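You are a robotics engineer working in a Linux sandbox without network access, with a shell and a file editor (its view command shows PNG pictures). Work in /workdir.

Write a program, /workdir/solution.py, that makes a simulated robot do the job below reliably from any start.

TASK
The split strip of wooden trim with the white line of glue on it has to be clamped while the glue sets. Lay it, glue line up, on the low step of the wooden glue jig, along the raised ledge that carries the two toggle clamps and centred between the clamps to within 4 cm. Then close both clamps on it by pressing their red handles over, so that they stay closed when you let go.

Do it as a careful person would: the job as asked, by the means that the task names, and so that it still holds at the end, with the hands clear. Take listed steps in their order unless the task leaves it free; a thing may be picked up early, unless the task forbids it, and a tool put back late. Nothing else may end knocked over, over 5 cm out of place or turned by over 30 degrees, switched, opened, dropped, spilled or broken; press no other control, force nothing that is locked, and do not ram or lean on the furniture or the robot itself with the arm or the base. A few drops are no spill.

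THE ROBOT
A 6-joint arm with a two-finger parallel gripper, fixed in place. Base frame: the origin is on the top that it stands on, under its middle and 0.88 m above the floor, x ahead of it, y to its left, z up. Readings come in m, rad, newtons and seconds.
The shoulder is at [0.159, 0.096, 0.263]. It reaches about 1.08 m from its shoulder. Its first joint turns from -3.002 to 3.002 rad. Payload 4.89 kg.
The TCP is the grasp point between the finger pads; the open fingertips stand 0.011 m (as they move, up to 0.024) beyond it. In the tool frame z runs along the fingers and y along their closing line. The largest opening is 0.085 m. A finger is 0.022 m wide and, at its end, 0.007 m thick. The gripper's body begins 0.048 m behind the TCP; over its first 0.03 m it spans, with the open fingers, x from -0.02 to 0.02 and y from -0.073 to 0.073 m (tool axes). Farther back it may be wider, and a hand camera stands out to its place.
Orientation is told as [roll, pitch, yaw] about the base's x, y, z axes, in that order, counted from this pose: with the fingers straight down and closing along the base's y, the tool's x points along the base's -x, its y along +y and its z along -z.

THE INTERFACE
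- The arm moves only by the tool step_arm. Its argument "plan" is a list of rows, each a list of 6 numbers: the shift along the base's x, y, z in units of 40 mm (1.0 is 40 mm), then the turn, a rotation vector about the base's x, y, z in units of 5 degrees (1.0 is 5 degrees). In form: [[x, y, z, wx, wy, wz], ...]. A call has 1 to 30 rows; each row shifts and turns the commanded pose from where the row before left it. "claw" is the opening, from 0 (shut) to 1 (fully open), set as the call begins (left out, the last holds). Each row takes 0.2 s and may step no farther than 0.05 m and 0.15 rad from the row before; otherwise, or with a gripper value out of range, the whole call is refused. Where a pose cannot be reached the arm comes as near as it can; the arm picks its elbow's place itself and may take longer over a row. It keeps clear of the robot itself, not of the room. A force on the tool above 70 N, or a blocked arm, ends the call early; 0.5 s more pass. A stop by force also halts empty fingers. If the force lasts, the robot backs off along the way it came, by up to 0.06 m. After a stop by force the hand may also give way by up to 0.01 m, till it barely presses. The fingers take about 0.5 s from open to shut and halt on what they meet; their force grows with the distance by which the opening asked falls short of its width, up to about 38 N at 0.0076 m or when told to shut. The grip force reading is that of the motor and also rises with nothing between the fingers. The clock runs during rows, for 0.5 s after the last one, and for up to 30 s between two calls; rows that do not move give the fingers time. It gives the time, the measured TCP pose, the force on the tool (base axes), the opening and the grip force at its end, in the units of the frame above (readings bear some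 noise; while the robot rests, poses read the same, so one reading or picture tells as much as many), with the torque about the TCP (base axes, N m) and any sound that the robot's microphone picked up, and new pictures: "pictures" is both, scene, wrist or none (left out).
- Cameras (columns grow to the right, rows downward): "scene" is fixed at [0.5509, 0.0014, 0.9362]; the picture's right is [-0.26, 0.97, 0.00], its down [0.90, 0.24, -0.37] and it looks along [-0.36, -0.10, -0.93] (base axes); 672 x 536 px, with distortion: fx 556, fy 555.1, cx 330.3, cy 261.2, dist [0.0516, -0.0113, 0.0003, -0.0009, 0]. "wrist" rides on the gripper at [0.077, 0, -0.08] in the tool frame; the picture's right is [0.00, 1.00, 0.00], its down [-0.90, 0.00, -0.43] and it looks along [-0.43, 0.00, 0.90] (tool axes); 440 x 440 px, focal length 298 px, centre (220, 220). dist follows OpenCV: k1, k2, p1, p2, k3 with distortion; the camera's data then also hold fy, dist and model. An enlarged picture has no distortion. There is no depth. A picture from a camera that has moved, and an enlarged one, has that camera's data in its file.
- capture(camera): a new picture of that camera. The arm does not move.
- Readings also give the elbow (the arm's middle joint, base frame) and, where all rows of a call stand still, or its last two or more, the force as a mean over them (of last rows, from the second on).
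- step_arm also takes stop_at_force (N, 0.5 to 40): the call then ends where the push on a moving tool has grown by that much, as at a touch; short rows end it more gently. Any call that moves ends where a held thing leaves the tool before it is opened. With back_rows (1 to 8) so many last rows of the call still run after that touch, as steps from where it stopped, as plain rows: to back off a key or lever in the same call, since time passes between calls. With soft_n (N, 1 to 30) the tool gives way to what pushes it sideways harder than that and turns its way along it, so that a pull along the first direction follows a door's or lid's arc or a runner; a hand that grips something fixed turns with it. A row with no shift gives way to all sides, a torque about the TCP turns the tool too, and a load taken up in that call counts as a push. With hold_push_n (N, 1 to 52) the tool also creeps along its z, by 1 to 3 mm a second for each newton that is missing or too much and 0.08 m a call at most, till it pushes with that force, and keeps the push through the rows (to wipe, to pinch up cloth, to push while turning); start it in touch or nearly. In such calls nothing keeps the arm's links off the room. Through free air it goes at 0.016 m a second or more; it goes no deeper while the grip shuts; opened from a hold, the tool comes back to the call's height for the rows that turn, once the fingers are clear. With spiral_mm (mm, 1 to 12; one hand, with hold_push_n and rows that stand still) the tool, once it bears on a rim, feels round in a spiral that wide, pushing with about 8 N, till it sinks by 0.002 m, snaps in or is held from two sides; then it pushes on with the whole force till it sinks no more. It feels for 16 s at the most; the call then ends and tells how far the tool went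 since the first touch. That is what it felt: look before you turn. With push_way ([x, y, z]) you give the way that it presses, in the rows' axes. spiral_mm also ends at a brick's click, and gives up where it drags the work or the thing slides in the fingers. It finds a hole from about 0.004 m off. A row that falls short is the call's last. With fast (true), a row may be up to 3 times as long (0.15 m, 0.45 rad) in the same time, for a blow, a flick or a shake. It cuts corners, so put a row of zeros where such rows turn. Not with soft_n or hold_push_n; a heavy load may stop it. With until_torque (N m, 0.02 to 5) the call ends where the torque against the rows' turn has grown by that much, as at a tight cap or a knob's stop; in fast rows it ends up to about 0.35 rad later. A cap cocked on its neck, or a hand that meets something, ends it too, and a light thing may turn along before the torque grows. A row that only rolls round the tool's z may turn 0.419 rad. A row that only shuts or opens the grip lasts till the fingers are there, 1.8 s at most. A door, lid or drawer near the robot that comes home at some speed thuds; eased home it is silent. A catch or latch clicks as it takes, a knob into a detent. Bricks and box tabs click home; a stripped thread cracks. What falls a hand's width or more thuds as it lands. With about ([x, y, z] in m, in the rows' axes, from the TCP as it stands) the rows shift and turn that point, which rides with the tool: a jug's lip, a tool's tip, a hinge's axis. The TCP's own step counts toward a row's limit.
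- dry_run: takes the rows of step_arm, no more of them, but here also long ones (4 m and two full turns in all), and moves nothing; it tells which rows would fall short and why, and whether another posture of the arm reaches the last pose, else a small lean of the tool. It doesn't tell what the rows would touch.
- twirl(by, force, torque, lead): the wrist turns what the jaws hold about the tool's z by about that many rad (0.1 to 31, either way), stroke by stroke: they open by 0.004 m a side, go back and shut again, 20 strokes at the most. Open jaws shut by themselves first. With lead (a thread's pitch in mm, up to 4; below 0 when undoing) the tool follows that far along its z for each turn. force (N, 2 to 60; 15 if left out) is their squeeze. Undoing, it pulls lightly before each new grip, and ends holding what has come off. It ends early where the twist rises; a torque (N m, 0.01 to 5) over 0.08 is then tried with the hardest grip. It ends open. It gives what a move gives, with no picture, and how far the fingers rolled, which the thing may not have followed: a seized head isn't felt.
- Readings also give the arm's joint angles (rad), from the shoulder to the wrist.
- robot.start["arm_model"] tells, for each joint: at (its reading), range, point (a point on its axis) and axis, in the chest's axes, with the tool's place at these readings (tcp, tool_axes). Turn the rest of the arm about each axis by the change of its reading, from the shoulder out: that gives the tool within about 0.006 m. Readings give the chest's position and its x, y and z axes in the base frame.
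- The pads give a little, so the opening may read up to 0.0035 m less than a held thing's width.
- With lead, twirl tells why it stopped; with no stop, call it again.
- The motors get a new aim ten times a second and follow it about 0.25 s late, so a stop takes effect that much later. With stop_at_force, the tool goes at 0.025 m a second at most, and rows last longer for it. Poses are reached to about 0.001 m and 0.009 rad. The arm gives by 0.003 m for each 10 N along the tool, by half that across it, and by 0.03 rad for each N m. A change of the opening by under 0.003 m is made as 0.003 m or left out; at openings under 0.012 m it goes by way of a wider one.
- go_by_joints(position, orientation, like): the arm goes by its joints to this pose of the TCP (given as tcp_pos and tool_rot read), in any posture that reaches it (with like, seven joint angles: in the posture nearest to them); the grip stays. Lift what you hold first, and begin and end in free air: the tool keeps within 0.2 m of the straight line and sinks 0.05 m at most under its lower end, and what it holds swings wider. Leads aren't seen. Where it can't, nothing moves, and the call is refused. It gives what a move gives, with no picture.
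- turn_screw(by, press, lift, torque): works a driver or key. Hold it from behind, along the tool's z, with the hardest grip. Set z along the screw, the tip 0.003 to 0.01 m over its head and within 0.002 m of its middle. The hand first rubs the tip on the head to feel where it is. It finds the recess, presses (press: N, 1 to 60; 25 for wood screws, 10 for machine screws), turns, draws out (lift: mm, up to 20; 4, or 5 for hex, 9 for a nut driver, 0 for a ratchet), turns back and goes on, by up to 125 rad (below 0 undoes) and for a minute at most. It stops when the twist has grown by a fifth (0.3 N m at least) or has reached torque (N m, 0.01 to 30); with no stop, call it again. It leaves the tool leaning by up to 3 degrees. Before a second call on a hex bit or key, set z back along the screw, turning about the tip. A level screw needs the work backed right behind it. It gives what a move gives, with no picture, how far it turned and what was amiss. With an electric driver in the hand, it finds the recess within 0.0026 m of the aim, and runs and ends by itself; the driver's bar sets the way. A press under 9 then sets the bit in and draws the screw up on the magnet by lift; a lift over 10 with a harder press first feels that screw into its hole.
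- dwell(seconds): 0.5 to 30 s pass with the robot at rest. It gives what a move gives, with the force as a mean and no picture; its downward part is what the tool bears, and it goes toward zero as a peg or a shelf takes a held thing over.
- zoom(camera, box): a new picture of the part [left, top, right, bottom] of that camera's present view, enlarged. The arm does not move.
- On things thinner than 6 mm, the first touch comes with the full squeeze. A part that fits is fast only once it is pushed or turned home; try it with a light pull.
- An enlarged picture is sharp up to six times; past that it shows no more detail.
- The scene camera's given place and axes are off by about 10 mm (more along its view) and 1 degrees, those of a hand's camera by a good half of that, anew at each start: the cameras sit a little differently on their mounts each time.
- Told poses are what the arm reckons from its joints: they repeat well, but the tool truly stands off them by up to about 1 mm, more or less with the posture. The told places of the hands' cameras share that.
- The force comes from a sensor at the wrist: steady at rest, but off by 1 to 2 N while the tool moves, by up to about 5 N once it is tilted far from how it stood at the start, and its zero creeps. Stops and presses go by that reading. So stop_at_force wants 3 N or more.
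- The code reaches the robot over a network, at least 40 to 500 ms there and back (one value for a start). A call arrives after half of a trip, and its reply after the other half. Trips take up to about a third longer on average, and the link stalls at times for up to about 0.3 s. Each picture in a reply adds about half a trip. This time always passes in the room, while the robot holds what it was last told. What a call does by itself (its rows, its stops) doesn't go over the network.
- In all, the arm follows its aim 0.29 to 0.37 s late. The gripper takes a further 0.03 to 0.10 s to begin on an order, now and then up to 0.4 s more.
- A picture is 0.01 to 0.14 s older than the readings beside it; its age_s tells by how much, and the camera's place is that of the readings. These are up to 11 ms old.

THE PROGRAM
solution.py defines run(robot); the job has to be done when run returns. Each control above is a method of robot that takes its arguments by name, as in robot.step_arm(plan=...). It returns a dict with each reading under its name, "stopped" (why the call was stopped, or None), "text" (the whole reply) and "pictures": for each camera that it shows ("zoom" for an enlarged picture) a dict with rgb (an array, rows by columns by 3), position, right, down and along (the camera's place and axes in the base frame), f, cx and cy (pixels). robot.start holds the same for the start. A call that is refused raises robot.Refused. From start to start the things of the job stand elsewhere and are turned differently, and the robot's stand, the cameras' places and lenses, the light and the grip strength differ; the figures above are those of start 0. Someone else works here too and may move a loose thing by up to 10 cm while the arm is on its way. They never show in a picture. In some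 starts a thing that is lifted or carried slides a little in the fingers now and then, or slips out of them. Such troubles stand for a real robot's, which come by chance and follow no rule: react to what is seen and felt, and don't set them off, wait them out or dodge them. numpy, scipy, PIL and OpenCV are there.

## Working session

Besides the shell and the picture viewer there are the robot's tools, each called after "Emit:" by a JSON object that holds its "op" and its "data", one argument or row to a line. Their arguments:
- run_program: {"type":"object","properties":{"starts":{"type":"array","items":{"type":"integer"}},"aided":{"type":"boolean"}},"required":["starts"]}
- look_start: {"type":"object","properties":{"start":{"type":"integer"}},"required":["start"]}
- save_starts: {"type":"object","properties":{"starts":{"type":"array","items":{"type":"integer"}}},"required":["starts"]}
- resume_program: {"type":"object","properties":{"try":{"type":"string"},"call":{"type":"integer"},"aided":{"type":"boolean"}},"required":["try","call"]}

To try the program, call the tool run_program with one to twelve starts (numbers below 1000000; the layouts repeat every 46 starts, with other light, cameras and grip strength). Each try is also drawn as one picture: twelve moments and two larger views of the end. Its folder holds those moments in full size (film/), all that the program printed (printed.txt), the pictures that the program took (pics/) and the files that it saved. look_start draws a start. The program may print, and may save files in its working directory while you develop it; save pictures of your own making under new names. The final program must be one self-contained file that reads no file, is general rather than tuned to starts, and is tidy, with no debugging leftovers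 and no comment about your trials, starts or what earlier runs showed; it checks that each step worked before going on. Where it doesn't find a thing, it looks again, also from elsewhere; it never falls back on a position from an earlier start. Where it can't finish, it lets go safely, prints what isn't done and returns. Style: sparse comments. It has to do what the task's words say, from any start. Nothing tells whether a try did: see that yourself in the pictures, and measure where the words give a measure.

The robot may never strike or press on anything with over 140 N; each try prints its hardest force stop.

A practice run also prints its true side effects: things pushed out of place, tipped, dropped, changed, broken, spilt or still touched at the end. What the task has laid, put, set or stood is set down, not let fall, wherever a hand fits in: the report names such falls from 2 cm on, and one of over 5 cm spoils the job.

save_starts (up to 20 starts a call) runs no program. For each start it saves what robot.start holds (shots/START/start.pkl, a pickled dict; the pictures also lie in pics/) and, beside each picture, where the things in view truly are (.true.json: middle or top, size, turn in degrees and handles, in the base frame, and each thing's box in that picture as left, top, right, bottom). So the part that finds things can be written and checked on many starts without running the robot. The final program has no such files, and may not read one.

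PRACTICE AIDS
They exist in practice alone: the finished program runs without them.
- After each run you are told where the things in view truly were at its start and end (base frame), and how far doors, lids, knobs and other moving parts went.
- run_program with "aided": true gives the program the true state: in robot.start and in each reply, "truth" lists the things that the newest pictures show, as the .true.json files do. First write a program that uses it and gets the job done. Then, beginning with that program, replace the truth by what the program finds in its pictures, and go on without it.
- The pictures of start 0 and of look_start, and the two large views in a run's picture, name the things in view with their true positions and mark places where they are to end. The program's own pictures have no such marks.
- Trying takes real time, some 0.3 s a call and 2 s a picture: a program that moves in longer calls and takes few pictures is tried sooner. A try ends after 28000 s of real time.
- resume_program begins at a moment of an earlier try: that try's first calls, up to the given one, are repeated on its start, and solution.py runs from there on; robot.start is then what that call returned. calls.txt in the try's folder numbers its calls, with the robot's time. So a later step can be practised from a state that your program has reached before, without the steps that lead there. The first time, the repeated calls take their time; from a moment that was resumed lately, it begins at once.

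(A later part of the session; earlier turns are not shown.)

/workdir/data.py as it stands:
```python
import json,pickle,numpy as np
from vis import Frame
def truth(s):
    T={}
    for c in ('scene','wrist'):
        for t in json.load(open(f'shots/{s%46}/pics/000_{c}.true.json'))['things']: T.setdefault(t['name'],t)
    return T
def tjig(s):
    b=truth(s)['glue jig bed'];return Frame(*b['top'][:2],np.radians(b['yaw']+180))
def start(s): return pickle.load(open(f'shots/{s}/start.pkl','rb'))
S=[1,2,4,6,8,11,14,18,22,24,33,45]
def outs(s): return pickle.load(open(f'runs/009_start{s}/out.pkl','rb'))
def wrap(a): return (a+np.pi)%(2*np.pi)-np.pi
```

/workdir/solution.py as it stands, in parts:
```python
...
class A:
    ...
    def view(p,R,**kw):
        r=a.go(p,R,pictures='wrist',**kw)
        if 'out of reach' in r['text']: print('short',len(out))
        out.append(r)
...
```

```bash
cd /workdir; mkdir -p src; cat > src/a_head.py <<'E'
"""Lays the glued trim on the glue jig and closes both toggle clamps on it.

Jig frame: origin on the bench under the trim's place, u along the ledge, v from the ledge across the low step.
"""
import cv2
import numpy as np
from scipy import ndimage
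from scipy.optimize import least_squares
from scipy.spatial.transform import Rotation

UP = np.array([0.0, 0.0, 1.0])
HAND_DOWN = np.diag([-1.0, 1.0, -1.0])
FULL_GAP = 0.085
ARM_FOOT = np.array([0.06, 0.0, 0.0])
PLATE_FRONT, PLATE_SIDE = 0.155, 0.14

JIG_HALF = 0.20
STEP_TOP, STEP_FRONT = 0.018, 0.055
LEDGE_TOP, LEDGE_FRONT, LEDGE_BACK = 0.040, -0.035, -0.145
LABEL_V, LABEL_SIZE = -0.090, np.array([0.090, 0.040])
CORNER_SIGNS = np.array([[1, 1], [-1, 1], [-1, -1], [1, -1]])
BOLTS = np.array([[-0.18, 0.035, 0.0205], [0.18, 0.035, 0.0205]])
CLAMPS = {"left": 0.09, "right": -0.09}
PIVOT_V, PIVOT_Z = -0.080, 0.066
OPEN, SHUT = np.radians(-29.0), np.radians(51.0)

TRIM_LENGTH, TRIM_WIDTH, TRIM_HEIGHT = 0.26, 0.044, 0.022
GLUE_LENGTH, GLUE_SKEW = 0.22, 0.0635
GLUE_OFFSET = np.array([-0.010, 0.001, 0.0])


class Failed(Exception):
    pass


def unit(v):
    return v / np.linalg.norm(v)


def turned(axis, angle):
    return Rotation.from_rotvec(np.multiply(axis, angle)).as_matrix()


def line_angle(angle):
    return (angle + np.pi / 2) % np.pi - np.pi / 2


class Frame:
    """A level frame on the bench."""

    def __init__(self, x, y, yaw):
        self.origin, self.yaw, self.axes = np.array([x, y, 0.0]), yaw, turned(UP, yaw)

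    def to_base(self, points):
        return np.asarray(points, float) @ self.axes.T + self.origin

    def to_local(self, points):
        return (np.asarray(points, float) - self.origin) @ self.axes

    def moved(self, u, v, turn=0.0):
        return Frame(*self.to_base([u, v, 0])[:2], self.yaw + turn)


E
cat > src/b_see.py <<'E'
class View:
    """A picture with its camera; mount corrects the camera's told pose, in its own axes."""

    def __init__(self, picture, mount=(0.0,) * 6):
        self.picture = picture
        told = Rotation.from_matrix(np.column_stack([picture[k] for k in ("right", "down", "along")]))
        self.position = picture["position"] + told.apply(np.array(mount[:3]))
        self.axes = (told * Rotation.from_rotvec(np.array(mount[3:]))).as_matrix()

    def pixels(self, points):
        c = self.picture
        p = (np.asarray(points, float) - self.position) @ self.axes
        depth = np.maximum(p[..., 2], 1e-3)
        x, y = np.clip(p[..., 0] / depth, -1.5, 1.5), np.clip(p[..., 1] / depth, -1.5, 1.5)
        k1, k2, p1, p2, k3 = c.get("dist", np.zeros(5))
        r2 = x * x + y * y
        gain = 1 + r2 * (k1 + r2 * (k2 + r2 * k3))
        x, y = (x * gain + 2 * p1 * x * y + p2 * (r2 + 2 * x * x),
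                y * gain + 2 * p2 * x * y + p1 * (r2 + 2 * y * y))
        return np.stack([c["cx"] - 0.5 + c["f"] * x, c["cy"] - 0.5 + c.get("fy", c["f"]) * y], -1)

    def colours(self, points):
        uv = self.pixels(points).astype(np.float32)
        return cv2.remap(self.picture["rgb"].astype(np.float32), uv[..., 0], uv[..., 1], cv2.INTER_LINEAR)

    def plan(self, frame, z, half, pitch):
        """The picture laid out on a level patch: its colours and the points they belong to."""
        u, v = np.meshgrid(*(np.arange(-h, h + pitch / 2, pitch) for h in half))
        points = frame.to_base(np.stack([u, v, np.full_like(u, z)], -1))
        return self.colours(points), points

    def onto(self, points, anchor, normal):
        """Slides points along their lines of sight onto a plane."""
        rays = points - self.position
        return self.position + rays * ((anchor - self.position) @ normal / (rays @ normal))[..., None]


def paleness(rgb):
    return np.log((rgb[..., 2] + 8) / (rgb[..., 0] + 8))


def is_red(rgb):
    r, g, b = np.moveaxis(rgb, -1, 0)
    return (r > 1.9 * g + 8) & (r > 1.9 * b) & (g < 1.6 * b + 8)


def is_wood(rgb):
    r, g, b = np.moveaxis(rgb, -1, 0)
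    return (r > 1.05 * g) & (r > 1.3 * b) & (g > 1.06 * b) & (r > 25)


def handle_point(u, angle, radius):
    return np.array([u, PIVOT_V + radius * np.sin(angle), PIVOT_Z + radius * np.cos(angle)])


def handle_redness(view, jig, u, angle):
    """The share of the red grip that shows red if the handle stands at that angle."""
    points = [[handle_point(u + du, angle, r) for r in np.linspace(0.095, 0.14, 10)] for du in (-0.004, 0, 0.004)]
    return is_red(view.colours(jig.to_base(points))).mean()


def find_labels(view, around, half):
    """Pale rectangles of the label's size at the ledge's height, the best first."""
    pitch = 0.0015
    rgb, _ = view.plan(around, LEDGE_TOP, half, pitch)
    pale = cv2.GaussianBlur(paleness(rgb), (0, 0), 0.8)
    pale[rgb.max(-1) < 25] = -2
    found = []
    for level in np.arange(-1.0, 0.05, 0.05):
        for contour in cv2.findContours(np.uint8(pale > level), cv2.RETR_LIST, cv2.CHAIN_APPROX_SIMPLE)[0]:
            area = cv2.contourArea(contour)
            if not 0.6 < area * pitch ** 2 / LABEL_SIZE.prod() < 1.4:
                continue
            (col, row), (a, b), angle = cv2.minAreaRect(contour)
            if a < b:
                a, b, angle = b, a, angle + 90
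            misfit = np.abs(np.array([a + 1, b + 1]) * pitch / LABEL_SIZE - 1).max()
            if misfit < 0.2 and area > 0.82 * a * b:
                label = around.moved(col * pitch - half[0], row * pitch - half[1], np.radians(angle))
                found.append((0.3 * misfit - area / (a * b), label))
    return [label for _, label in sorted(found, key=lambda f: f[0])]


def label_corners(view, label):
    """The label's corners from its four edges, or None where an edge is not straight."""
    corners = label.to_base(np.column_stack([CORNER_SIGNS * LABEL_SIZE / 2, np.full(4, LEDGE_TOP)]))
    along = np.linspace(0.12, 0.88, 24)
    for reach in (0.006, 0.004):
        across = np.linspace(-reach, reach, 41)
        lines = []
        for a, b in zip(corners, np.roll(corners, -1, 0)):
            out = unit(np.cross(b - a, UP))
            blue = view.colours(a + along[:, None, None] * (b - a) + across[:, None] * out)[..., 2]
            fall = -ndimage.gaussian_filter(blue, (1.0, 2.0), order=(0, 1), mode="nearest")
            weight = np.maximum(fall - 0.6 * fall.max(1, keepdims=True), 0) + 1e-9
            edge = weight @ across / weight.sum(1)
            slope, shift = np.polyfit(along, edge, 1)
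            if np.std(edge - slope * along) > 0.0007:
                return None
            lines.append(np.cross([*(a + shift * out)[:2], 1], [*(b + (shift + slope) * out)[:2], 1]))
        meet = np.cross(np.roll(lines, 1, 0), lines)
        corners = np.column_stack([meet[:, :2] / meet[:, 2:], np.full(4, LEDGE_TOP)])
    return corners


def jig_from_corners(corners):
    along = CORNER_SIGNS[:, 0] @ corners
    return Frame(*corners.mean(0)[:2], np.arctan2(along[1], along[0])).moved(0, -LABEL_V)


def find_jig(view):
    """The jig's rough place: a label with red handles standing beside it."""
    best, most = None, 0.6
    for label in find_labels(view, Frame(0.2, 0.0, 0.0), (0.8, 0.8))[:12]:
        for turn in (0.0, np.pi):
            corners = label_corners(view, label.moved(0, 0, turn))
            jig = label.moved(0, 0, turn).moved(0, -LABEL_V) if corners is None else jig_from_corners(corners)
            score = sum(max(handle_redness(view, jig, u + du, OPEN) for du in (-0.006, 0, 0.006))
                        for u in CLAMPS.values())
            if score > most + 0.1:
                best, most = jig, score
    return best


def find_bolt(view, jig, bolt):
    pitch = 0.0005
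    rgb, points = view.plan(jig.moved(*bolt[:2]), bolt[2], (0.017, 0.017), pitch)
    pale = cv2.GaussianBlur(paleness(rgb), (0, 0), 1.0)
    pale -= np.median(pale)
    blob = cv2.GaussianBlur(pale, (0, 0), 5)[14:-14, 14:-14]
    row, col = np.add(np.unravel_index(blob.argmax(), blob.shape), 14)
    parts = ndimage.label(pale > 0.5 * blob.max())[0]
    head = points[ndimage.binary_fill_holes(parts == parts[row, col])]
    if blob.max() < 0.15 or not 0.6e-4 < len(head) * pitch ** 2 < 2.6e-4 or head.std(0).max() > 0.0055:
        return None
    return head.mean(0)


def jig_marks(view, jig):
    """The label's corners and the bolts in the jig's frame, with the pixels where they show; or None."""
    for label in find_labels(view, jig.moved(0, LABEL_V), (0.11, 0.085))[:4]:
        turn = line_angle(label.yaw - jig.yaw)
        corners = label_corners(view, Frame(*label.origin[:2], jig.yaw + turn))
        if corners is None or abs(turn) > 0.2:
            continue
        marks = [[u, LABEL_V + v, LEDGE_TOP] for u, v in CORNER_SIGNS * LABEL_SIZE / 2]
        seen = list(corners)
        for bolt in BOLTS:
            head = find_bolt(view, jig_from_corners(corners), bolt)
            if head is not None:
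                marks.append(bolt)
                seen.append(head)
        return np.array(marks), view.pixels(seen)
    return None


def fit_jig(sightings, jig):
    """The jig's place and the hand camera's mounting error that fit all pictures, and the misfit in pixels."""
    def errors(x):
        rows = [x[3:6] / 0.005, x[6:9] / 0.008]
        for picture, marks, pixels in sightings:
            rows.append((View(picture, x[3:]).pixels(Frame(*x[:3]).to_base(marks)) - pixels).ravel() / 0.5)
        return np.concatenate(rows)

    fit = least_squares(errors, np.r_[jig.origin[:2], jig.yaw, np.zeros(6)], loss="soft_l1", x_scale=0.003)
    return Frame(*fit.x[:3]), fit.x[3:], 0.5 * np.percentile(np.abs(fit.fun[6:]), 80)


class Glue:
    """A glue line as one view shows it at an assumed height; true_ends tells which tips are not merely hidden."""

    def __init__(self, view, tips, true_ends, seen):
        self.view, self.tips, self.true_ends, self.seen = view, tips, true_ends, seen

    def at_height(self, z):
        return self.view.onto(self.tips, z * UP, UP)


def trace_glue(view, seed, z):
    """Follows a pale line with wood on both sides from a seed frame."""
    pitch, reach = 0.001, 0.25
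    for _ in range(3):
        rgb = cv2.blur(view.plan(seed, z, (reach, 0.014), pitch)[0], (3, 1))
        tone = np.log(rgb + 10)
        every = np.arange(rgb.shape[1])
        peak = 11 + cv2.GaussianBlur(tone[..., 2], (0, 0), 1.0)[11:18].argmax(0)
        left, right = (tone[peak + side * np.arange(6, 9)[:, None], every].mean(0) for side in (-1, 1))
        beside = np.maximum(left, right)
        rise = tone[peak, every] - beside
        on = (rise[:, 2] > 0.16) & (rise[:, 2] > rise[:, 0] + 0.06) & (np.abs(left - right).max(1) < 0.25)
        if on.sum() < 30:
            return None
        runs, count = ndimage.label(on & (rise[:, 2] > 0.4 * np.median(rise[on, 2])))
        span = int(1.12 * GLUE_LENGTH / pitch)
        first = np.convolve(runs > 0, np.ones(span), "valid").argmax()
        wood = is_wood(np.exp(left) - 10) & is_wood(np.exp(right) - 10)
        good = np.bincount((runs * wood)[first:first + span], minlength=count + 1) >= 18
        cols = np.flatnonzero(good[runs] & (runs > 0))
        if len(cols) < 30:
            return None
        rows = peak[cols] + np.arange(-4, 5)[:, None]
        blue = rgb[rows, cols, 2]
        weight = np.maximum(blue - 0.5 * (blue.max(0) + np.exp(beside[cols, 2]) - 10), 0) + 1e-9
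        offset = ((weight * rows).sum(0) / weight.sum(0) - 14) * pitch
        along = cols * pitch - reach
        slope, shift = np.polyfit(along, offset, 1)
        tips = seed.to_base([[u, shift + slope * u, z] for u in along[[0, -1]]])
        seed = Frame(*tips.mean(0)[:2], seed.yaw + np.arctan(slope))
    if np.std(offset - slope * along) > 0.0007 or np.ptp(along) > 1.14 * GLUE_LENGTH:
        return None
    true_ends = []
    for end, way in ((cols[0], -1), (cols[-1], 1)):
        beyond = tone[13:16, np.clip(end + 4 * way, 0, every[-1])].mean(0) - 0.5 * (left[end] + right[end])
        true_ends.append(np.abs(beyond).max() < min(0.25, 0.55 * rise[end - 4 * way, 2]))
    return Glue(view, tips, true_ends, len(cols) * pitch)


def find_glue(view, around, half, z=0.03):
    """The longest glue line on a patch of the bench, or None."""
    rgb, points = view.plan(around, z, half, 0.001)
    blue = cv2.GaussianBlur(np.log(rgb[..., 2] + 10), (0, 0), 1.0)
    ridge = cv2.morphologyEx(blue, cv2.MORPH_TOPHAT, cv2.getStructuringElement(cv2.MORPH_ELLIPSE, (11, 11)))
    parts, _ = ndimage.label((ridge > 0.2) & is_wood(cv2.medianBlur(np.uint8(rgb), 15)), np.ones((3, 3)))
    seeds = []
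    for k, box in enumerate(ndimage.find_objects(parts), 1):
        xy = points[box][parts[box] == k][:, :2]
        if len(xy) > 60:
            spread, axes = np.linalg.eigh(np.cov(xy.T))
            if spread[1] > 0.009 ** 2 and spread[0] < 0.003 ** 2:
                seeds.append((spread[1], Frame(*xy.mean(0), np.arctan2(axes[1, 1], axes[0, 1]))))
    lines = [trace_glue(view, seed, z) for _, seed in sorted(seeds, key=lambda s: -s[0])[:15]]
    return max((line for line in lines if line and line.seen > 0.09), key=lambda line: line.seen, default=None)


E
cat > src/c_arm.py <<'E'
def tip_reach(gap):
    """How far the fingertips stand beyond the TCP at that opening."""
    return np.sqrt(0.0572 ** 2 - (gap / 2 - 0.005) ** 2) - 0.033


def hand_axes(axes, lean=0.0, roll=0.0):
    """The hand over a frame, closing along its y, its top leaning toward x and rolled toward -y."""
    return axes @ Rotation.from_euler("xy", [roll, lean]).as_matrix() @ HAND_DOWN


class Arm:
    """Moves the tool through poses, each a pair of the TCP's position and the tool's axes."""

    def __init__(self, robot):
        self.robot, self.state = robot, robot.start

    @property
    def pose(self):
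        return np.array(self.state["tcp_pos"]), Rotation.from_euler("xyz", self.state["tool_rot"]).as_matrix() @ HAND_DOWN

    @property
    def gap(self):
        return self.state["finger_gap"]

    def rows(self, poses, step, turn):
        rows, (position, axes) = [], self.pose
        for goal, goal_axes in poses:
            shift, spin = goal - position, Rotation.from_matrix(goal_axes @ axes.T).as_rotvec()
            count = int(max(np.linalg.norm(shift) / step, np.linalg.norm(spin) / turn)) + 1
            rows += [[*(shift / 0.04 / count), *(np.degrees(spin) / 5 / count)]] * count
            position, axes = goal, goal_axes
        return rows

    def reaches(self, *poses):
        rows = self.rows(poses, 0.1, 0.6)
        return len(rows) <= 30 and "would fall short" not in self.robot.dry_run(plan=rows)

    def move(self, *poses, step=0.035, touch=None, gap=None):
        """Tells whether the tool got to the last pose without a stop."""
        options = {} if touch is None else {"stop_at_force": touch}
        if gap is not None:
            options["claw"] = gap / FULL_GAP
        rows = self.rows(poses, step, 0.12) + [[0.0] * 6]
        for first in range(0, len(rows), 30):
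            self.state = self.robot.step_arm(plan=rows[first:first + 30], pictures="none", **options)
            options.pop("claw", None)
            if self.state["stopped"] or "out of reach" in self.state["text"]:
                return False
        return True

    def shift(self, by, **options):
        position, axes = self.pose
        return self.move((position + by, axes), **options)

    def grip(self, gap):
        self.state = self.robot.step_arm(plan=[[0.0] * 6] * 2, claw=gap / FULL_GAP, pictures="none")

    def picture(self, camera):
        return self.robot.capture(camera=camera)["pictures"][camera]


E
cat > src/x_drop.py <<'E'
import pickle
def run(robot):
    arm=Arm(robot)
    def tr(r): return [t for t in r['truth'] if 'trim' in t['name']][0]
    bed=[t for t in robot.start['truth'] if 'bed' in t['name']][0]
    jig=Frame(*bed['top'][:2],np.radians(bed['yaw']+180))
    out=[]
    for v,yaw,hz in DROPS:
        arm.move((jig.to_base([0.02,0.10,0.25]),hand_axes(jig.axes,0.25)),gap=0.085)
        t=tr(robot.capture(camera='wrist'))
        if t['tilt']>3 or abs(jig.to_local(t['centre'])[1]-0.08)<0.012: break
        F=Frame(*t['centre'][:2],jig.yaw+line_angle(np.radians(t['yaw'])-jig.yaw))
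        R=hand_axes(F.axes,0.17)
        z=t['centre'][2]-0.002
        tcp=lambda p,R:p-0.0216*R[:,2]
        arm.move((tcp(F.origin+0.1*UP,R),R),gap=0.058)
        arm.move((tcp(F.origin+z*UP,R),R),step=0.01,touch=8)
        arm.grip(0)
        arm.move((tcp(F.origin+(0.009+hz)*UP,R),R),step=0.01)
        G=jig.moved(0,v,np.radians(yaw));R=hand_axes(G.axes,0.17)
        arm.move((tcp(G.origin+(0.009+hz)*UP,R),R),step=0.02)
        arm.grip(0.085)
        arm.move((jig.to_base([0.05,v,0.22]),hand_axes(G.axes,0.3)))
        r=robot.capture(camera='wrist');t=tr(r)
        print('drop',v,yaw,hz,'->',jig.to_local(t['centre']).round(3),t['yaw'],t['tilt'])
        out.append(r)
    pickle.dump(out,open('out.pkl','wb'))
E
cat > build.sh <<'E'
#!/bin/bash
cd /workdir; cat src/[a-e]_*.py "$@" > solution.py; python3 -c "import solution"
E
chmod +x build.sh
cat > /tmp/d.py <<'E'

DROPS={0:[(0.05,0,0.035),(0.056,0,0.035),(0.06,0,0.035)],9:[(0.059,0,0.03),(0.06,5,0.035)],22:[(0.064,0,0.035)],30:[(0.07,0,0.035)],37:[(0.065,10,0.035)],43:[(0.08,20,0.035)]}
_run=run
def run(robot):
    global DROPS
    p=[t for t in robot.start['truth'] if 'trim' in t['name']][0]['centre'][0]
    DROPS=DROPS[{0.389:0,0.431:9,0.422:22,0.406:30}.get(p,37 if robot.start['tcp_pos'][1]<-0.2 else 43)]
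    _run(robot)
E
python3 -c "
from data import *
for s in (37,43):print(start(s)['tcp_pos'])"; ./build.sh src/x_drop.py /tmp/d.py
```

```text
[0.4025, -0.2925, 0.3601]
[0.4246, -0.0865, 0.3823]
```

Emit:
{"op": "run_program", "data": {
  "starts": [0,9,22,30,37,43],
  "aided": true
}}

```text
start 0: the program ran to its end; ended at 47 s after 30 calls; force stops 0; side effects: none; picture: runs/010_start0/film.png
truly, at the start (base frame, m): split pine trim middle [0.389, 0.105, 0.011], turned 180.0 degrees; glue jig bed top [0.38, -0.065, 0.018], turned -180.0 degrees; left toggle clamp middle [0.47, -0.187, 0.143], turned to -80.0 degrees (shut -80.0, open 0.0); right toggle clamp middle [0.29, -0.187, 0.143], turned to -80.0 degrees (shut -80.0, open 0.0); left toggle clamp rubber pad middle [0.47, -0.096, 0.128], slid to -0.0 (shut 0.0, open 0.007); left toggle clamp arm middle [0.47, -0.129, 0.107], turned to -69.4 degrees (shut -75.0, open 4.0); right toggle clamp rubber pad middle [0.29, -0.096, 0.128], slid to -0.0 (shut 0.0, open 0.007); right toggle clamp arm middle [0.29, -0.129, 0.107], turned to -69.4 degrees (shut -75.0, open 4.0); sanding block middle [0.594, 0.07, 0.015], turned 90.0 degrees
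truly, at the end (base frame, m): split pine trim middle [0.379, 0.023, 0.022], turned 180.0 degrees; glue jig bed top [0.38, -0.065, 0.018], turned -180.0 degrees; left toggle clamp middle [0.47, -0.187, 0.143], turned to -80.0 degrees (shut -80.0, open 0.0); right toggle clamp middle [0.29, -0.187, 0.143], turned to -80.0 degrees (shut -80.0, open 0.0); left toggle clamp rubber pad middle [0.47, -0.096, 0.128], slid to -0.0 (shut 0.0, open 0.007); left toggle clamp arm middle [0.47, -0.129, 0.107], turned to -69.4 degrees (shut -75.0, open 4.0); right toggle clamp rubber pad middle [0.29, -0.096, 0.128], slid to -0.0 (shut 0.0, open 0.007); right toggle clamp arm middle [0.29, -0.129, 0.107], turned to -69.4 degrees (shut -75.0, open 4.0); sanding block middle [0.594, 0.07, 0.015], turned 90.0 degrees; brass hinges drawer middle [0.327, -0.022, -0.133], slid to 0.0 (shut 0.0, open 0.38)
truly, parts that move: left toggle clamp turns from -80 (shut) to 0 (open) degrees: -80 at the start, -80 to -80 on the way, -80 at the end; right toggle clamp turns from -80 (shut) to 0 (open) degrees: -80 at the start, -80 to -80 on the way, -80 at the end; left toggle clamp rubber pad slides from 0 (shut) to 7 (open) mm: -0 at the start, -0 to -0 on the way, -0 at the end; left toggle clamp arm turns from -75 (shut) to 4 (open) degrees: -69.4 at the start, -69.4 to -69.4 on the way, -69.4 at the end; right toggle clamp rubber pad slides from 0 (shut) to 7 (open) mm: -0 at the start, -0 to -0 on the way, -0 at the end; right toggle clamp arm turns from -75 (shut) to 4 (open) degrees: -69.4 at the start, -69.4 to -69.4 on the way, -69.4 at the end; brass hinges drawer slides from 0 (shut) to 380 (open) mm: 0 at the start, 0 to 0 on the way, 0 at the end
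drop 0.05 0 0.035 -> [0.    0.05  0.029] -180.0 0
drop 0.056 0 0.035 -> [-0.001  0.055  0.029] -180.0 0
drop 0.06 0 0.035 -> [-0.001  0.088  0.022] 180.0 90

start 9: the program ran to its end; ended at 19 s after 12 calls; force stops 0; side effects: none; picture: runs/010_start9/film.png
truly, at the start (base frame, m): split pine trim middle [0.431, 0.045, 0.011], turned 0.0 degrees; glue jig bed top [0.43, -0.115, 0.018], turned -180.0 degrees; left toggle clamp middle [0.52, -0.237, 0.143], turned to -80.0 degrees (shut -80.0, open 0.0); right toggle clamp middle [0.34, -0.237, 0.143], turned to -80.0 degrees (shut -80.0, open 0.0); left toggle clamp rubber pad middle [0.52, -0.146, 0.128], slid to -0.0 (shut 0.0, open 0.007); sanding block middle [0.647, 0.02, 0.015], turned 90.0 degrees; left toggle clamp arm middle [0.52, -0.179, 0.107], turned to -69.4 degrees (shut -75.0, open 4.0); right toggle clamp rubber pad middle [0.34, -0.146, 0.128], slid to -0.0 (shut 0.0, open 0.007)
truly, at the end (base frame, m): split pine trim middle [0.353, -0.027, 0.022], turned 0.0 degrees; glue jig bed top [0.43, -0.115, 0.018], turned -180.0 degrees; left toggle clamp middle [0.52, -0.237, 0.143], turned to -80.0 degrees (shut -80.0, open 0.0); right toggle clamp middle [0.34, -0.237, 0.143], turned to -80.0 degrees (shut -80.0, open 0.0); left toggle clamp rubber pad middle [0.52, -0.146, 0.128], slid to -0.0 (shut 0.0, open 0.007); right toggle clamp rubber pad middle [0.34, -0.146, 0.128], slid to -0.0 (shut 0.0, open 0.007); left toggle clamp arm middle [0.52, -0.179, 0.107], turned to -69.4 degrees (shut -75.0, open 4.0); right toggle clamp arm middle [0.34, -0.179, 0.107], turned to -69.4 degrees (shut -75.0, open 4.0); sanding block middle [0.647, 0.02, 0.015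], turned 90.0 degrees
truly, parts that move: left toggle clamp turns from -80 (shut) to 0 (open) degrees: -80 at the start, -80 to -80 on the way, -80 at the end; right toggle clamp turns from -80 (shut) to 0 (open) degrees: -80 at the start, -80 to -80 on the way, -80 at the end; left toggle clamp rubber pad slides from 0 (shut) to 7 (open) mm: -0 at the start, -0 to -0 on the way, -0 at the end; left toggle clamp arm turns from -75 (shut) to 4 (open) degrees: -69.4 at the start, -69.4 to -69.4 on the way, -69.4 at the end; right toggle clamp rubber pad slides from 0 (shut) to 7 (open) mm: -0 at the start, -0 to -0 on the way, -0 at the end; right toggle clamp arm turns from -75 (shut) to 4 (open) degrees: -69.4 at the start, -69.4 to -69.4 on the way, -69.4 at the end; brass hinges drawer slides from 0 (shut) to 380 (open) mm: 0 at the start, 0 to 0 on the way, 0 at the end
drop 0.059 0 0.03 -> [-0.077  0.088  0.022] 0.0 90

start 22: the program ran to its end; ended at 21 s after 10 calls; force stops 0; side effects: none; picture: runs/010_start22/film.png
truly, at the start (base frame, m): split pine trim middle [0.422, 0.08, 0.011], turned 5.0 degrees; glue jig bed top [0.43, -0.065, 0.018], turned -180.0 degrees; left toggle clamp middle [0.52, -0.187, 0.143], turned to -80.0 degrees (shut -80.0, open 0.0); right toggle clamp middle [0.34, -0.187, 0.143], turned to -80.0 degrees (shut -80.0, open 0.0); left toggle clamp rubber pad middle [0.52, -0.097, 0.128], slid to -0.0 (shut 0.0, open 0.007); left toggle clamp arm middle [0.52, -0.129, 0.107], turned to -69.4 degrees (shut -75.0, open 4.0); right toggle clamp rubber pad middle [0.34, -0.097, 0.128], slid to -0.0 (shut 0.0, open 0.007); right toggle clamp arm middle [0.34, -0.129, 0.107], turned to -69.4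 degrees (shut -75.0, open 4.0); sanding block middle [0.63, 0.07, 0.015], turned 90.0 degrees
truly, at the end (base frame, m): split pine trim middle [0.386, 0.059, 0.011], turned 3.0 degrees; glue jig bed top [0.43, -0.065, 0.018], turned -180.0 degrees; left toggle clamp middle [0.52, -0.187, 0.143], turned to -80.0 degrees (shut -80.0, open 0.0); right toggle clamp middle [0.34, -0.187, 0.143], turned to -80.0 degrees (shut -80.0, open 0.0); left toggle clamp arm middle [0.52, -0.129, 0.107], turned to -69.4 degrees (shut -75.0, open 4.0); right toggle clamp rubber pad middle [0.34, -0.097, 0.128], slid to -0.0 (shut 0.0, open 0.007); right toggle clamp arm middle [0.34, -0.129, 0.107], turned to -69.4 degrees (shut -75.0, open 4.0); sanding block middle [0.63, 0.07, 0.015], turned 90.0 degrees; brass hinges drawer middle [0.377, -0.022, -0.133], slid to 0.0 (shut 0.0, open 0.38)
truly, parts that move: left toggle clamp turns from -80 (shut) to 0 (open) degrees: -80 at the start, -80 to -80 on the way, -80 at the end; right toggle clamp turns from -80 (shut) to 0 (open) degrees: -80 at the start, -80 to -80 on the way, -80 at the end; left toggle clamp rubber pad slides from 0 (shut) to 7 (open) mm: -0 at the start, -0 to -0 on the way, -0 at the end; left toggle clamp arm turns from -75 (shut) to 4 (open) degrees: -69.4 at the start, -69.4 to -69.4 on the way, -69.4 at the end; right toggle clamp rubber pad slides from 0 (shut) to 7 (open) mm: -0 at the start, -0 to -0 on the way, -0 at the end; right toggle clamp arm turns from -75 (shut) to 4 (open) degrees: -69.4 at the start, -69.4 to -69.4 on the way, -69.4 at the end; brass hinges drawer slides from 0 (shut) to 380 (open) mm: 0 at the start, 0 to 0 on the way, 0 at the end; barrel bolts drawer slides from 0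 (shut) to 380 (open) mm: 0 at the start, 0 to 0 on the way, 0 at the end
drop 0.064 0 0.035 -> [-0.044  0.124  0.011] 3.0 0

start 30: the program ran to its end; ended at 18 s after 10 calls; force stops 0; side effects: none; picture: runs/010_start30/film.png
truly, at the start (base frame, m): split pine trim middle [0.406, 0.104, 0.011], turned 10.0 degrees; glue jig bed top [0.43, -0.065, 0.018], turned -180.0 degrees; left toggle clamp middle [0.52, -0.187, 0.143], turned to -80.0 degrees (shut -80.0, open 0.0); right toggle clamp middle [0.34, -0.187, 0.143], turned to -80.0 degrees (shut -80.0, open 0.0); left toggle clamp rubber pad middle [0.52, -0.096, 0.128], slid to -0.0 (shut 0.0, open 0.007); left toggle clamp arm middle [0.52, -0.129, 0.107], turned to -69.4 degrees (shut -75.0, open 4.0); right toggle clamp rubber pad middle [0.34, -0.096, 0.128], slid to -0.0 (shut 0.0, open 0.007); right toggle clamp arm middle [0.34, -0.129, 0.107], turned to -69.4 degrees (shut -75.0, open 4.0)
truly, at the end (base frame, m): split pine trim middle [0.432, 0.017, 0.011], turned -1.0 degrees; glue jig bed top [0.43, -0.065, 0.018], turned -180.0 degrees; left toggle clamp middle [0.52, -0.187, 0.143], turned to -80.0 degrees (shut -80.0, open 0.0); right toggle clamp middle [0.34, -0.187, 0.143], turned to -80.0 degrees (shut -80.0, open 0.0); left toggle clamp arm middle [0.52, -0.129, 0.107], turned to -69.4 degrees (shut -75.0, open 4.0); right toggle clamp rubber pad middle [0.34, -0.096, 0.128], slid to -0.0 (shut 0.0, open 0.007); right toggle clamp arm middle [0.34, -0.129, 0.107], turned to -69.4 degrees (shut -75.0, open 4.0); sanding block middle [0.615, 0.049, 0.015], turned 90.0 degrees; brass hinges drawer middle [0.377, -0.022, -0.133], slid to 0.0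 (shut 0.0, open 0.38)
truly, parts that move: left toggle clamp turns from -80 (shut) to 0 (open) degrees: -80 at the start, -80 to -80 on the way, -80 at the end; right toggle clamp turns from -80 (shut) to 0 (open) degrees: -80 at the start, -80 to -80 on the way, -80 at the end; left toggle clamp rubber pad slides from 0 (shut) to 7 (open) mm: -0 at the start, -0 to -0 on the way, -0 at the end; left toggle clamp arm turns from -75 (shut) to 4 (open) degrees: -69.4 at the start, -69.4 to -69.4 on the way, -69.4 at the end; right toggle clamp rubber pad slides from 0 (shut) to 7 (open) mm: -0 at the start, -0 to -0 on the way, -0 at the end; right toggle clamp arm turns from -75 (shut) to 4 (open) degrees: -69.4 at the start, -69.4 to -69.4 on the way, -69.4 at the end; brass hinges drawer slides from 0 (shut) to 380 (open) mm: 0 at the start, 0 to 0 on the way, 0 at the end; barrel bolts drawer slides from 0 (shut) to 380 (open) mm: 0 at the start, 0 to 0 on the way, 0 at the end
drop 0.07 0 0.035 -> [0.002 0.082 0.011] -1.0 0

start 37: the program ran to its end; ended at 18 s after 10 calls; force stops 0; side effects: none; picture: runs/010_start37/film.png
truly, at the start (base frame, m): split pine trim middle [0.423, 0.075, 0.011], turned -19.0 degrees; glue jig bed top [0.43, -0.065, 0.018], turned -180.0 degrees; left toggle clamp middle [0.52, -0.187, 0.143], turned to -80.0 degrees (shut -80.0, open 0.0); right toggle clamp middle [0.34, -0.187, 0.143], turned to -80.0 degrees (shut -80.0, open 0.0); right toggle clamp arm middle [0.34, -0.129, 0.107], turned to -69.4 degrees (shut -75.0, open 4.0); right toggle clamp rubber pad middle [0.34, -0.096, 0.128], slid to -0.0 (shut 0.0, open 0.007); left toggle clamp arm middle [0.52, -0.129, 0.107], turned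 to -69.4 degrees (shut -75.0, open 4.0); left toggle clamp rubber pad middle [0.52, -0.096, 0.128], slid to -0.0 (shut 0.0, open 0.007)
truly, at the end (base frame, m): split pine trim middle [0.428, 0.009, 0.024], turned 9.0 degrees; glue jig bed top [0.43, -0.065, 0.018], turned -180.0 degrees; left toggle clamp middle [0.52, -0.187, 0.143], turned to -80.0 degrees (shut -80.0, open 0.0); right toggle clamp middle [0.34, -0.187, 0.143], turned to -80.0 degrees (shut -80.0, open 0.0); left toggle clamp rubber pad middle [0.52, -0.096, 0.128], slid to -0.0 (shut 0.0, open 0.007); left toggle clamp arm middle [0.52, -0.129, 0.107], turned to -69.4 degrees (shut -75.0, open 4.0); right toggle clamp rubber pad middle [0.34, -0.096, 0.128], slid to -0.0 (shut 0.0, open 0.007); right toggle clamp arm middle [0.34, -0.129, 0.107], turned to -69.4 degrees (shut -75.0, open 4.0); sanding block middle [0.615, 0.091, 0.015], turned 90.0 degrees; brass hinges drawer middle [0.377, -0.022, -0.133], slid to 0.0 (shut 0.0, open 0.38)
truly, parts that move: left toggle clamp turns from -80 (shut) to 0 (open) degrees: -80 at the start, -80 to -80 on the way, -80 at the end; right toggle clamp turns from -80 (shut) to 0 (open) degrees: -80 at the start, -80 to -80 on the way, -80 at the end; right toggle clamp arm turns from -75 (shut) to 4 (open) degrees: -69.4 at the start, -69.4 to -69.4 on the way, -69.4 at the end; right toggle clamp rubber pad slides from 0 (shut) to 7 (open) mm: -0 at the start, -0 to -0 on the way, -0 at the end; left toggle clamp arm turns from -75 (shut) to 4 (open) degrees: -69.4 at the start, -69.4 to -69.4 on the way, -69.4 at the end; left toggle clamp rubber pad slides from 0 (shut) to 7 (open) mm: -0 at the start, -0 to -0 on the way, -0 at the end; brass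 hinges drawer slides from 0 (shut) to 380 (open) mm: 0 at the start, 0 to 0 on the way, 0 at the end; barrel bolts drawer slides from 0 (shut) to 380 (open) mm: 0 at the start, 0 to 0 on the way, 0 at the end
drop 0.065 10 0.035 -> [-0.002  0.074  0.024] 9.0 18

start 43: the program ran to its end; ended at 20 s after 10 calls; force stops 0; side effects: none; picture: runs/010_start43/film.png
truly, at the start (base frame, m): split pine trim middle [0.423, 0.073, 0.011], turned -27.0 degrees; glue jig bed top [0.43, -0.065, 0.018], turned -180.0 degrees; left toggle clamp middle [0.52, -0.187, 0.143], turned to -80.0 degrees (shut -80.0, open 0.0); right toggle clamp middle [0.34, -0.187, 0.143], turned to -80.0 degrees (shut -80.0, open 0.0); right toggle clamp rubber pad middle [0.34, -0.096, 0.128], slid to -0.0 (shut 0.0, open 0.007); left toggle clamp rubber pad middle [0.52, -0.096, 0.128], slid to -0.0 (shut 0.0, open 0.007); right toggle clamp arm middle [0.34, -0.129, 0.107], turned to -69.4 degrees (shut -75.0, open 4.0); left toggle clamp arm middle [0.52, -0.129, 0.107], turned to -69.4 degrees (shut -75.0, open 4.0)
truly, at the end (base frame, m): split pine trim middle [0.425, 0.027, 0.021], turned 10.0 degrees; glue jig bed top [0.43, -0.065, 0.018], turned -180.0 degrees; left toggle clamp middle [0.52, -0.187, 0.143], turned to -80.0 degrees (shut -80.0, open 0.0); right toggle clamp middle [0.34, -0.187, 0.143], turned to -80.0 degrees (shut -80.0, open 0.0); left toggle clamp rubber pad middle [0.52, -0.096, 0.128], slid to -0.0 (shut 0.0, open 0.007); left toggle clamp arm middle [0.52, -0.129, 0.107], turned to -69.4 degrees (shut -75.0, open 4.0); right toggle clamp rubber pad middle [0.34, -0.096, 0.128], slid to -0.0 (shut 0.0, open 0.007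); right toggle clamp arm middle [0.34, -0.129, 0.107], turned to -69.4 degrees (shut -75.0, open 4.0); sanding block middle [0.646, 0.07, 0.015], turned 90.0 degrees; brass hinges drawer middle [0.377, -0.022, -0.133], slid to 0.0 (shut 0.0, open 0.38)
truly, parts that move: left toggle clamp turns from -80 (shut) to 0 (open) degrees: -80 at the start, -80 to -80 on the way, -80 at the end; right toggle clamp turns from -80 (shut) to 0 (open) degrees: -80 at the start, -80 to -80 on the way, -80 at the end; right toggle clamp rubber pad slides from 0 (shut) to 7 (open) mm: -0 at the start, -0 to -0 on the way, -0 at the end; left toggle clamp rubber pad slides from 0 (shut) to 7 (open) mm: -0 at the start, -0 to -0 on the way, -0 at the end; right toggle clamp arm turns from -75 (shut) to 4 (open) degrees: -69.4 at the start, -69.4 to -69.4 on the way, -69.4 at the end; left toggle clamp arm turns from -75 (shut) to 4 (open) degrees: -69.4 at the start, -69.4 to -69.4 on the way, -69.4 at the end; brass hinges drawer slides from 0 (shut) to 380 (open) mm: 0 at the start, 0 to 0 on the way, 0 at the end; barrel bolts drawer slides from 0 (shut) to 380 (open) mm: 0 at the start, 0 to 0 on the way, 0 at the end
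drop 0.08 20 0.035 -> [-0.005  0.092  0.021] 10.0 13
```

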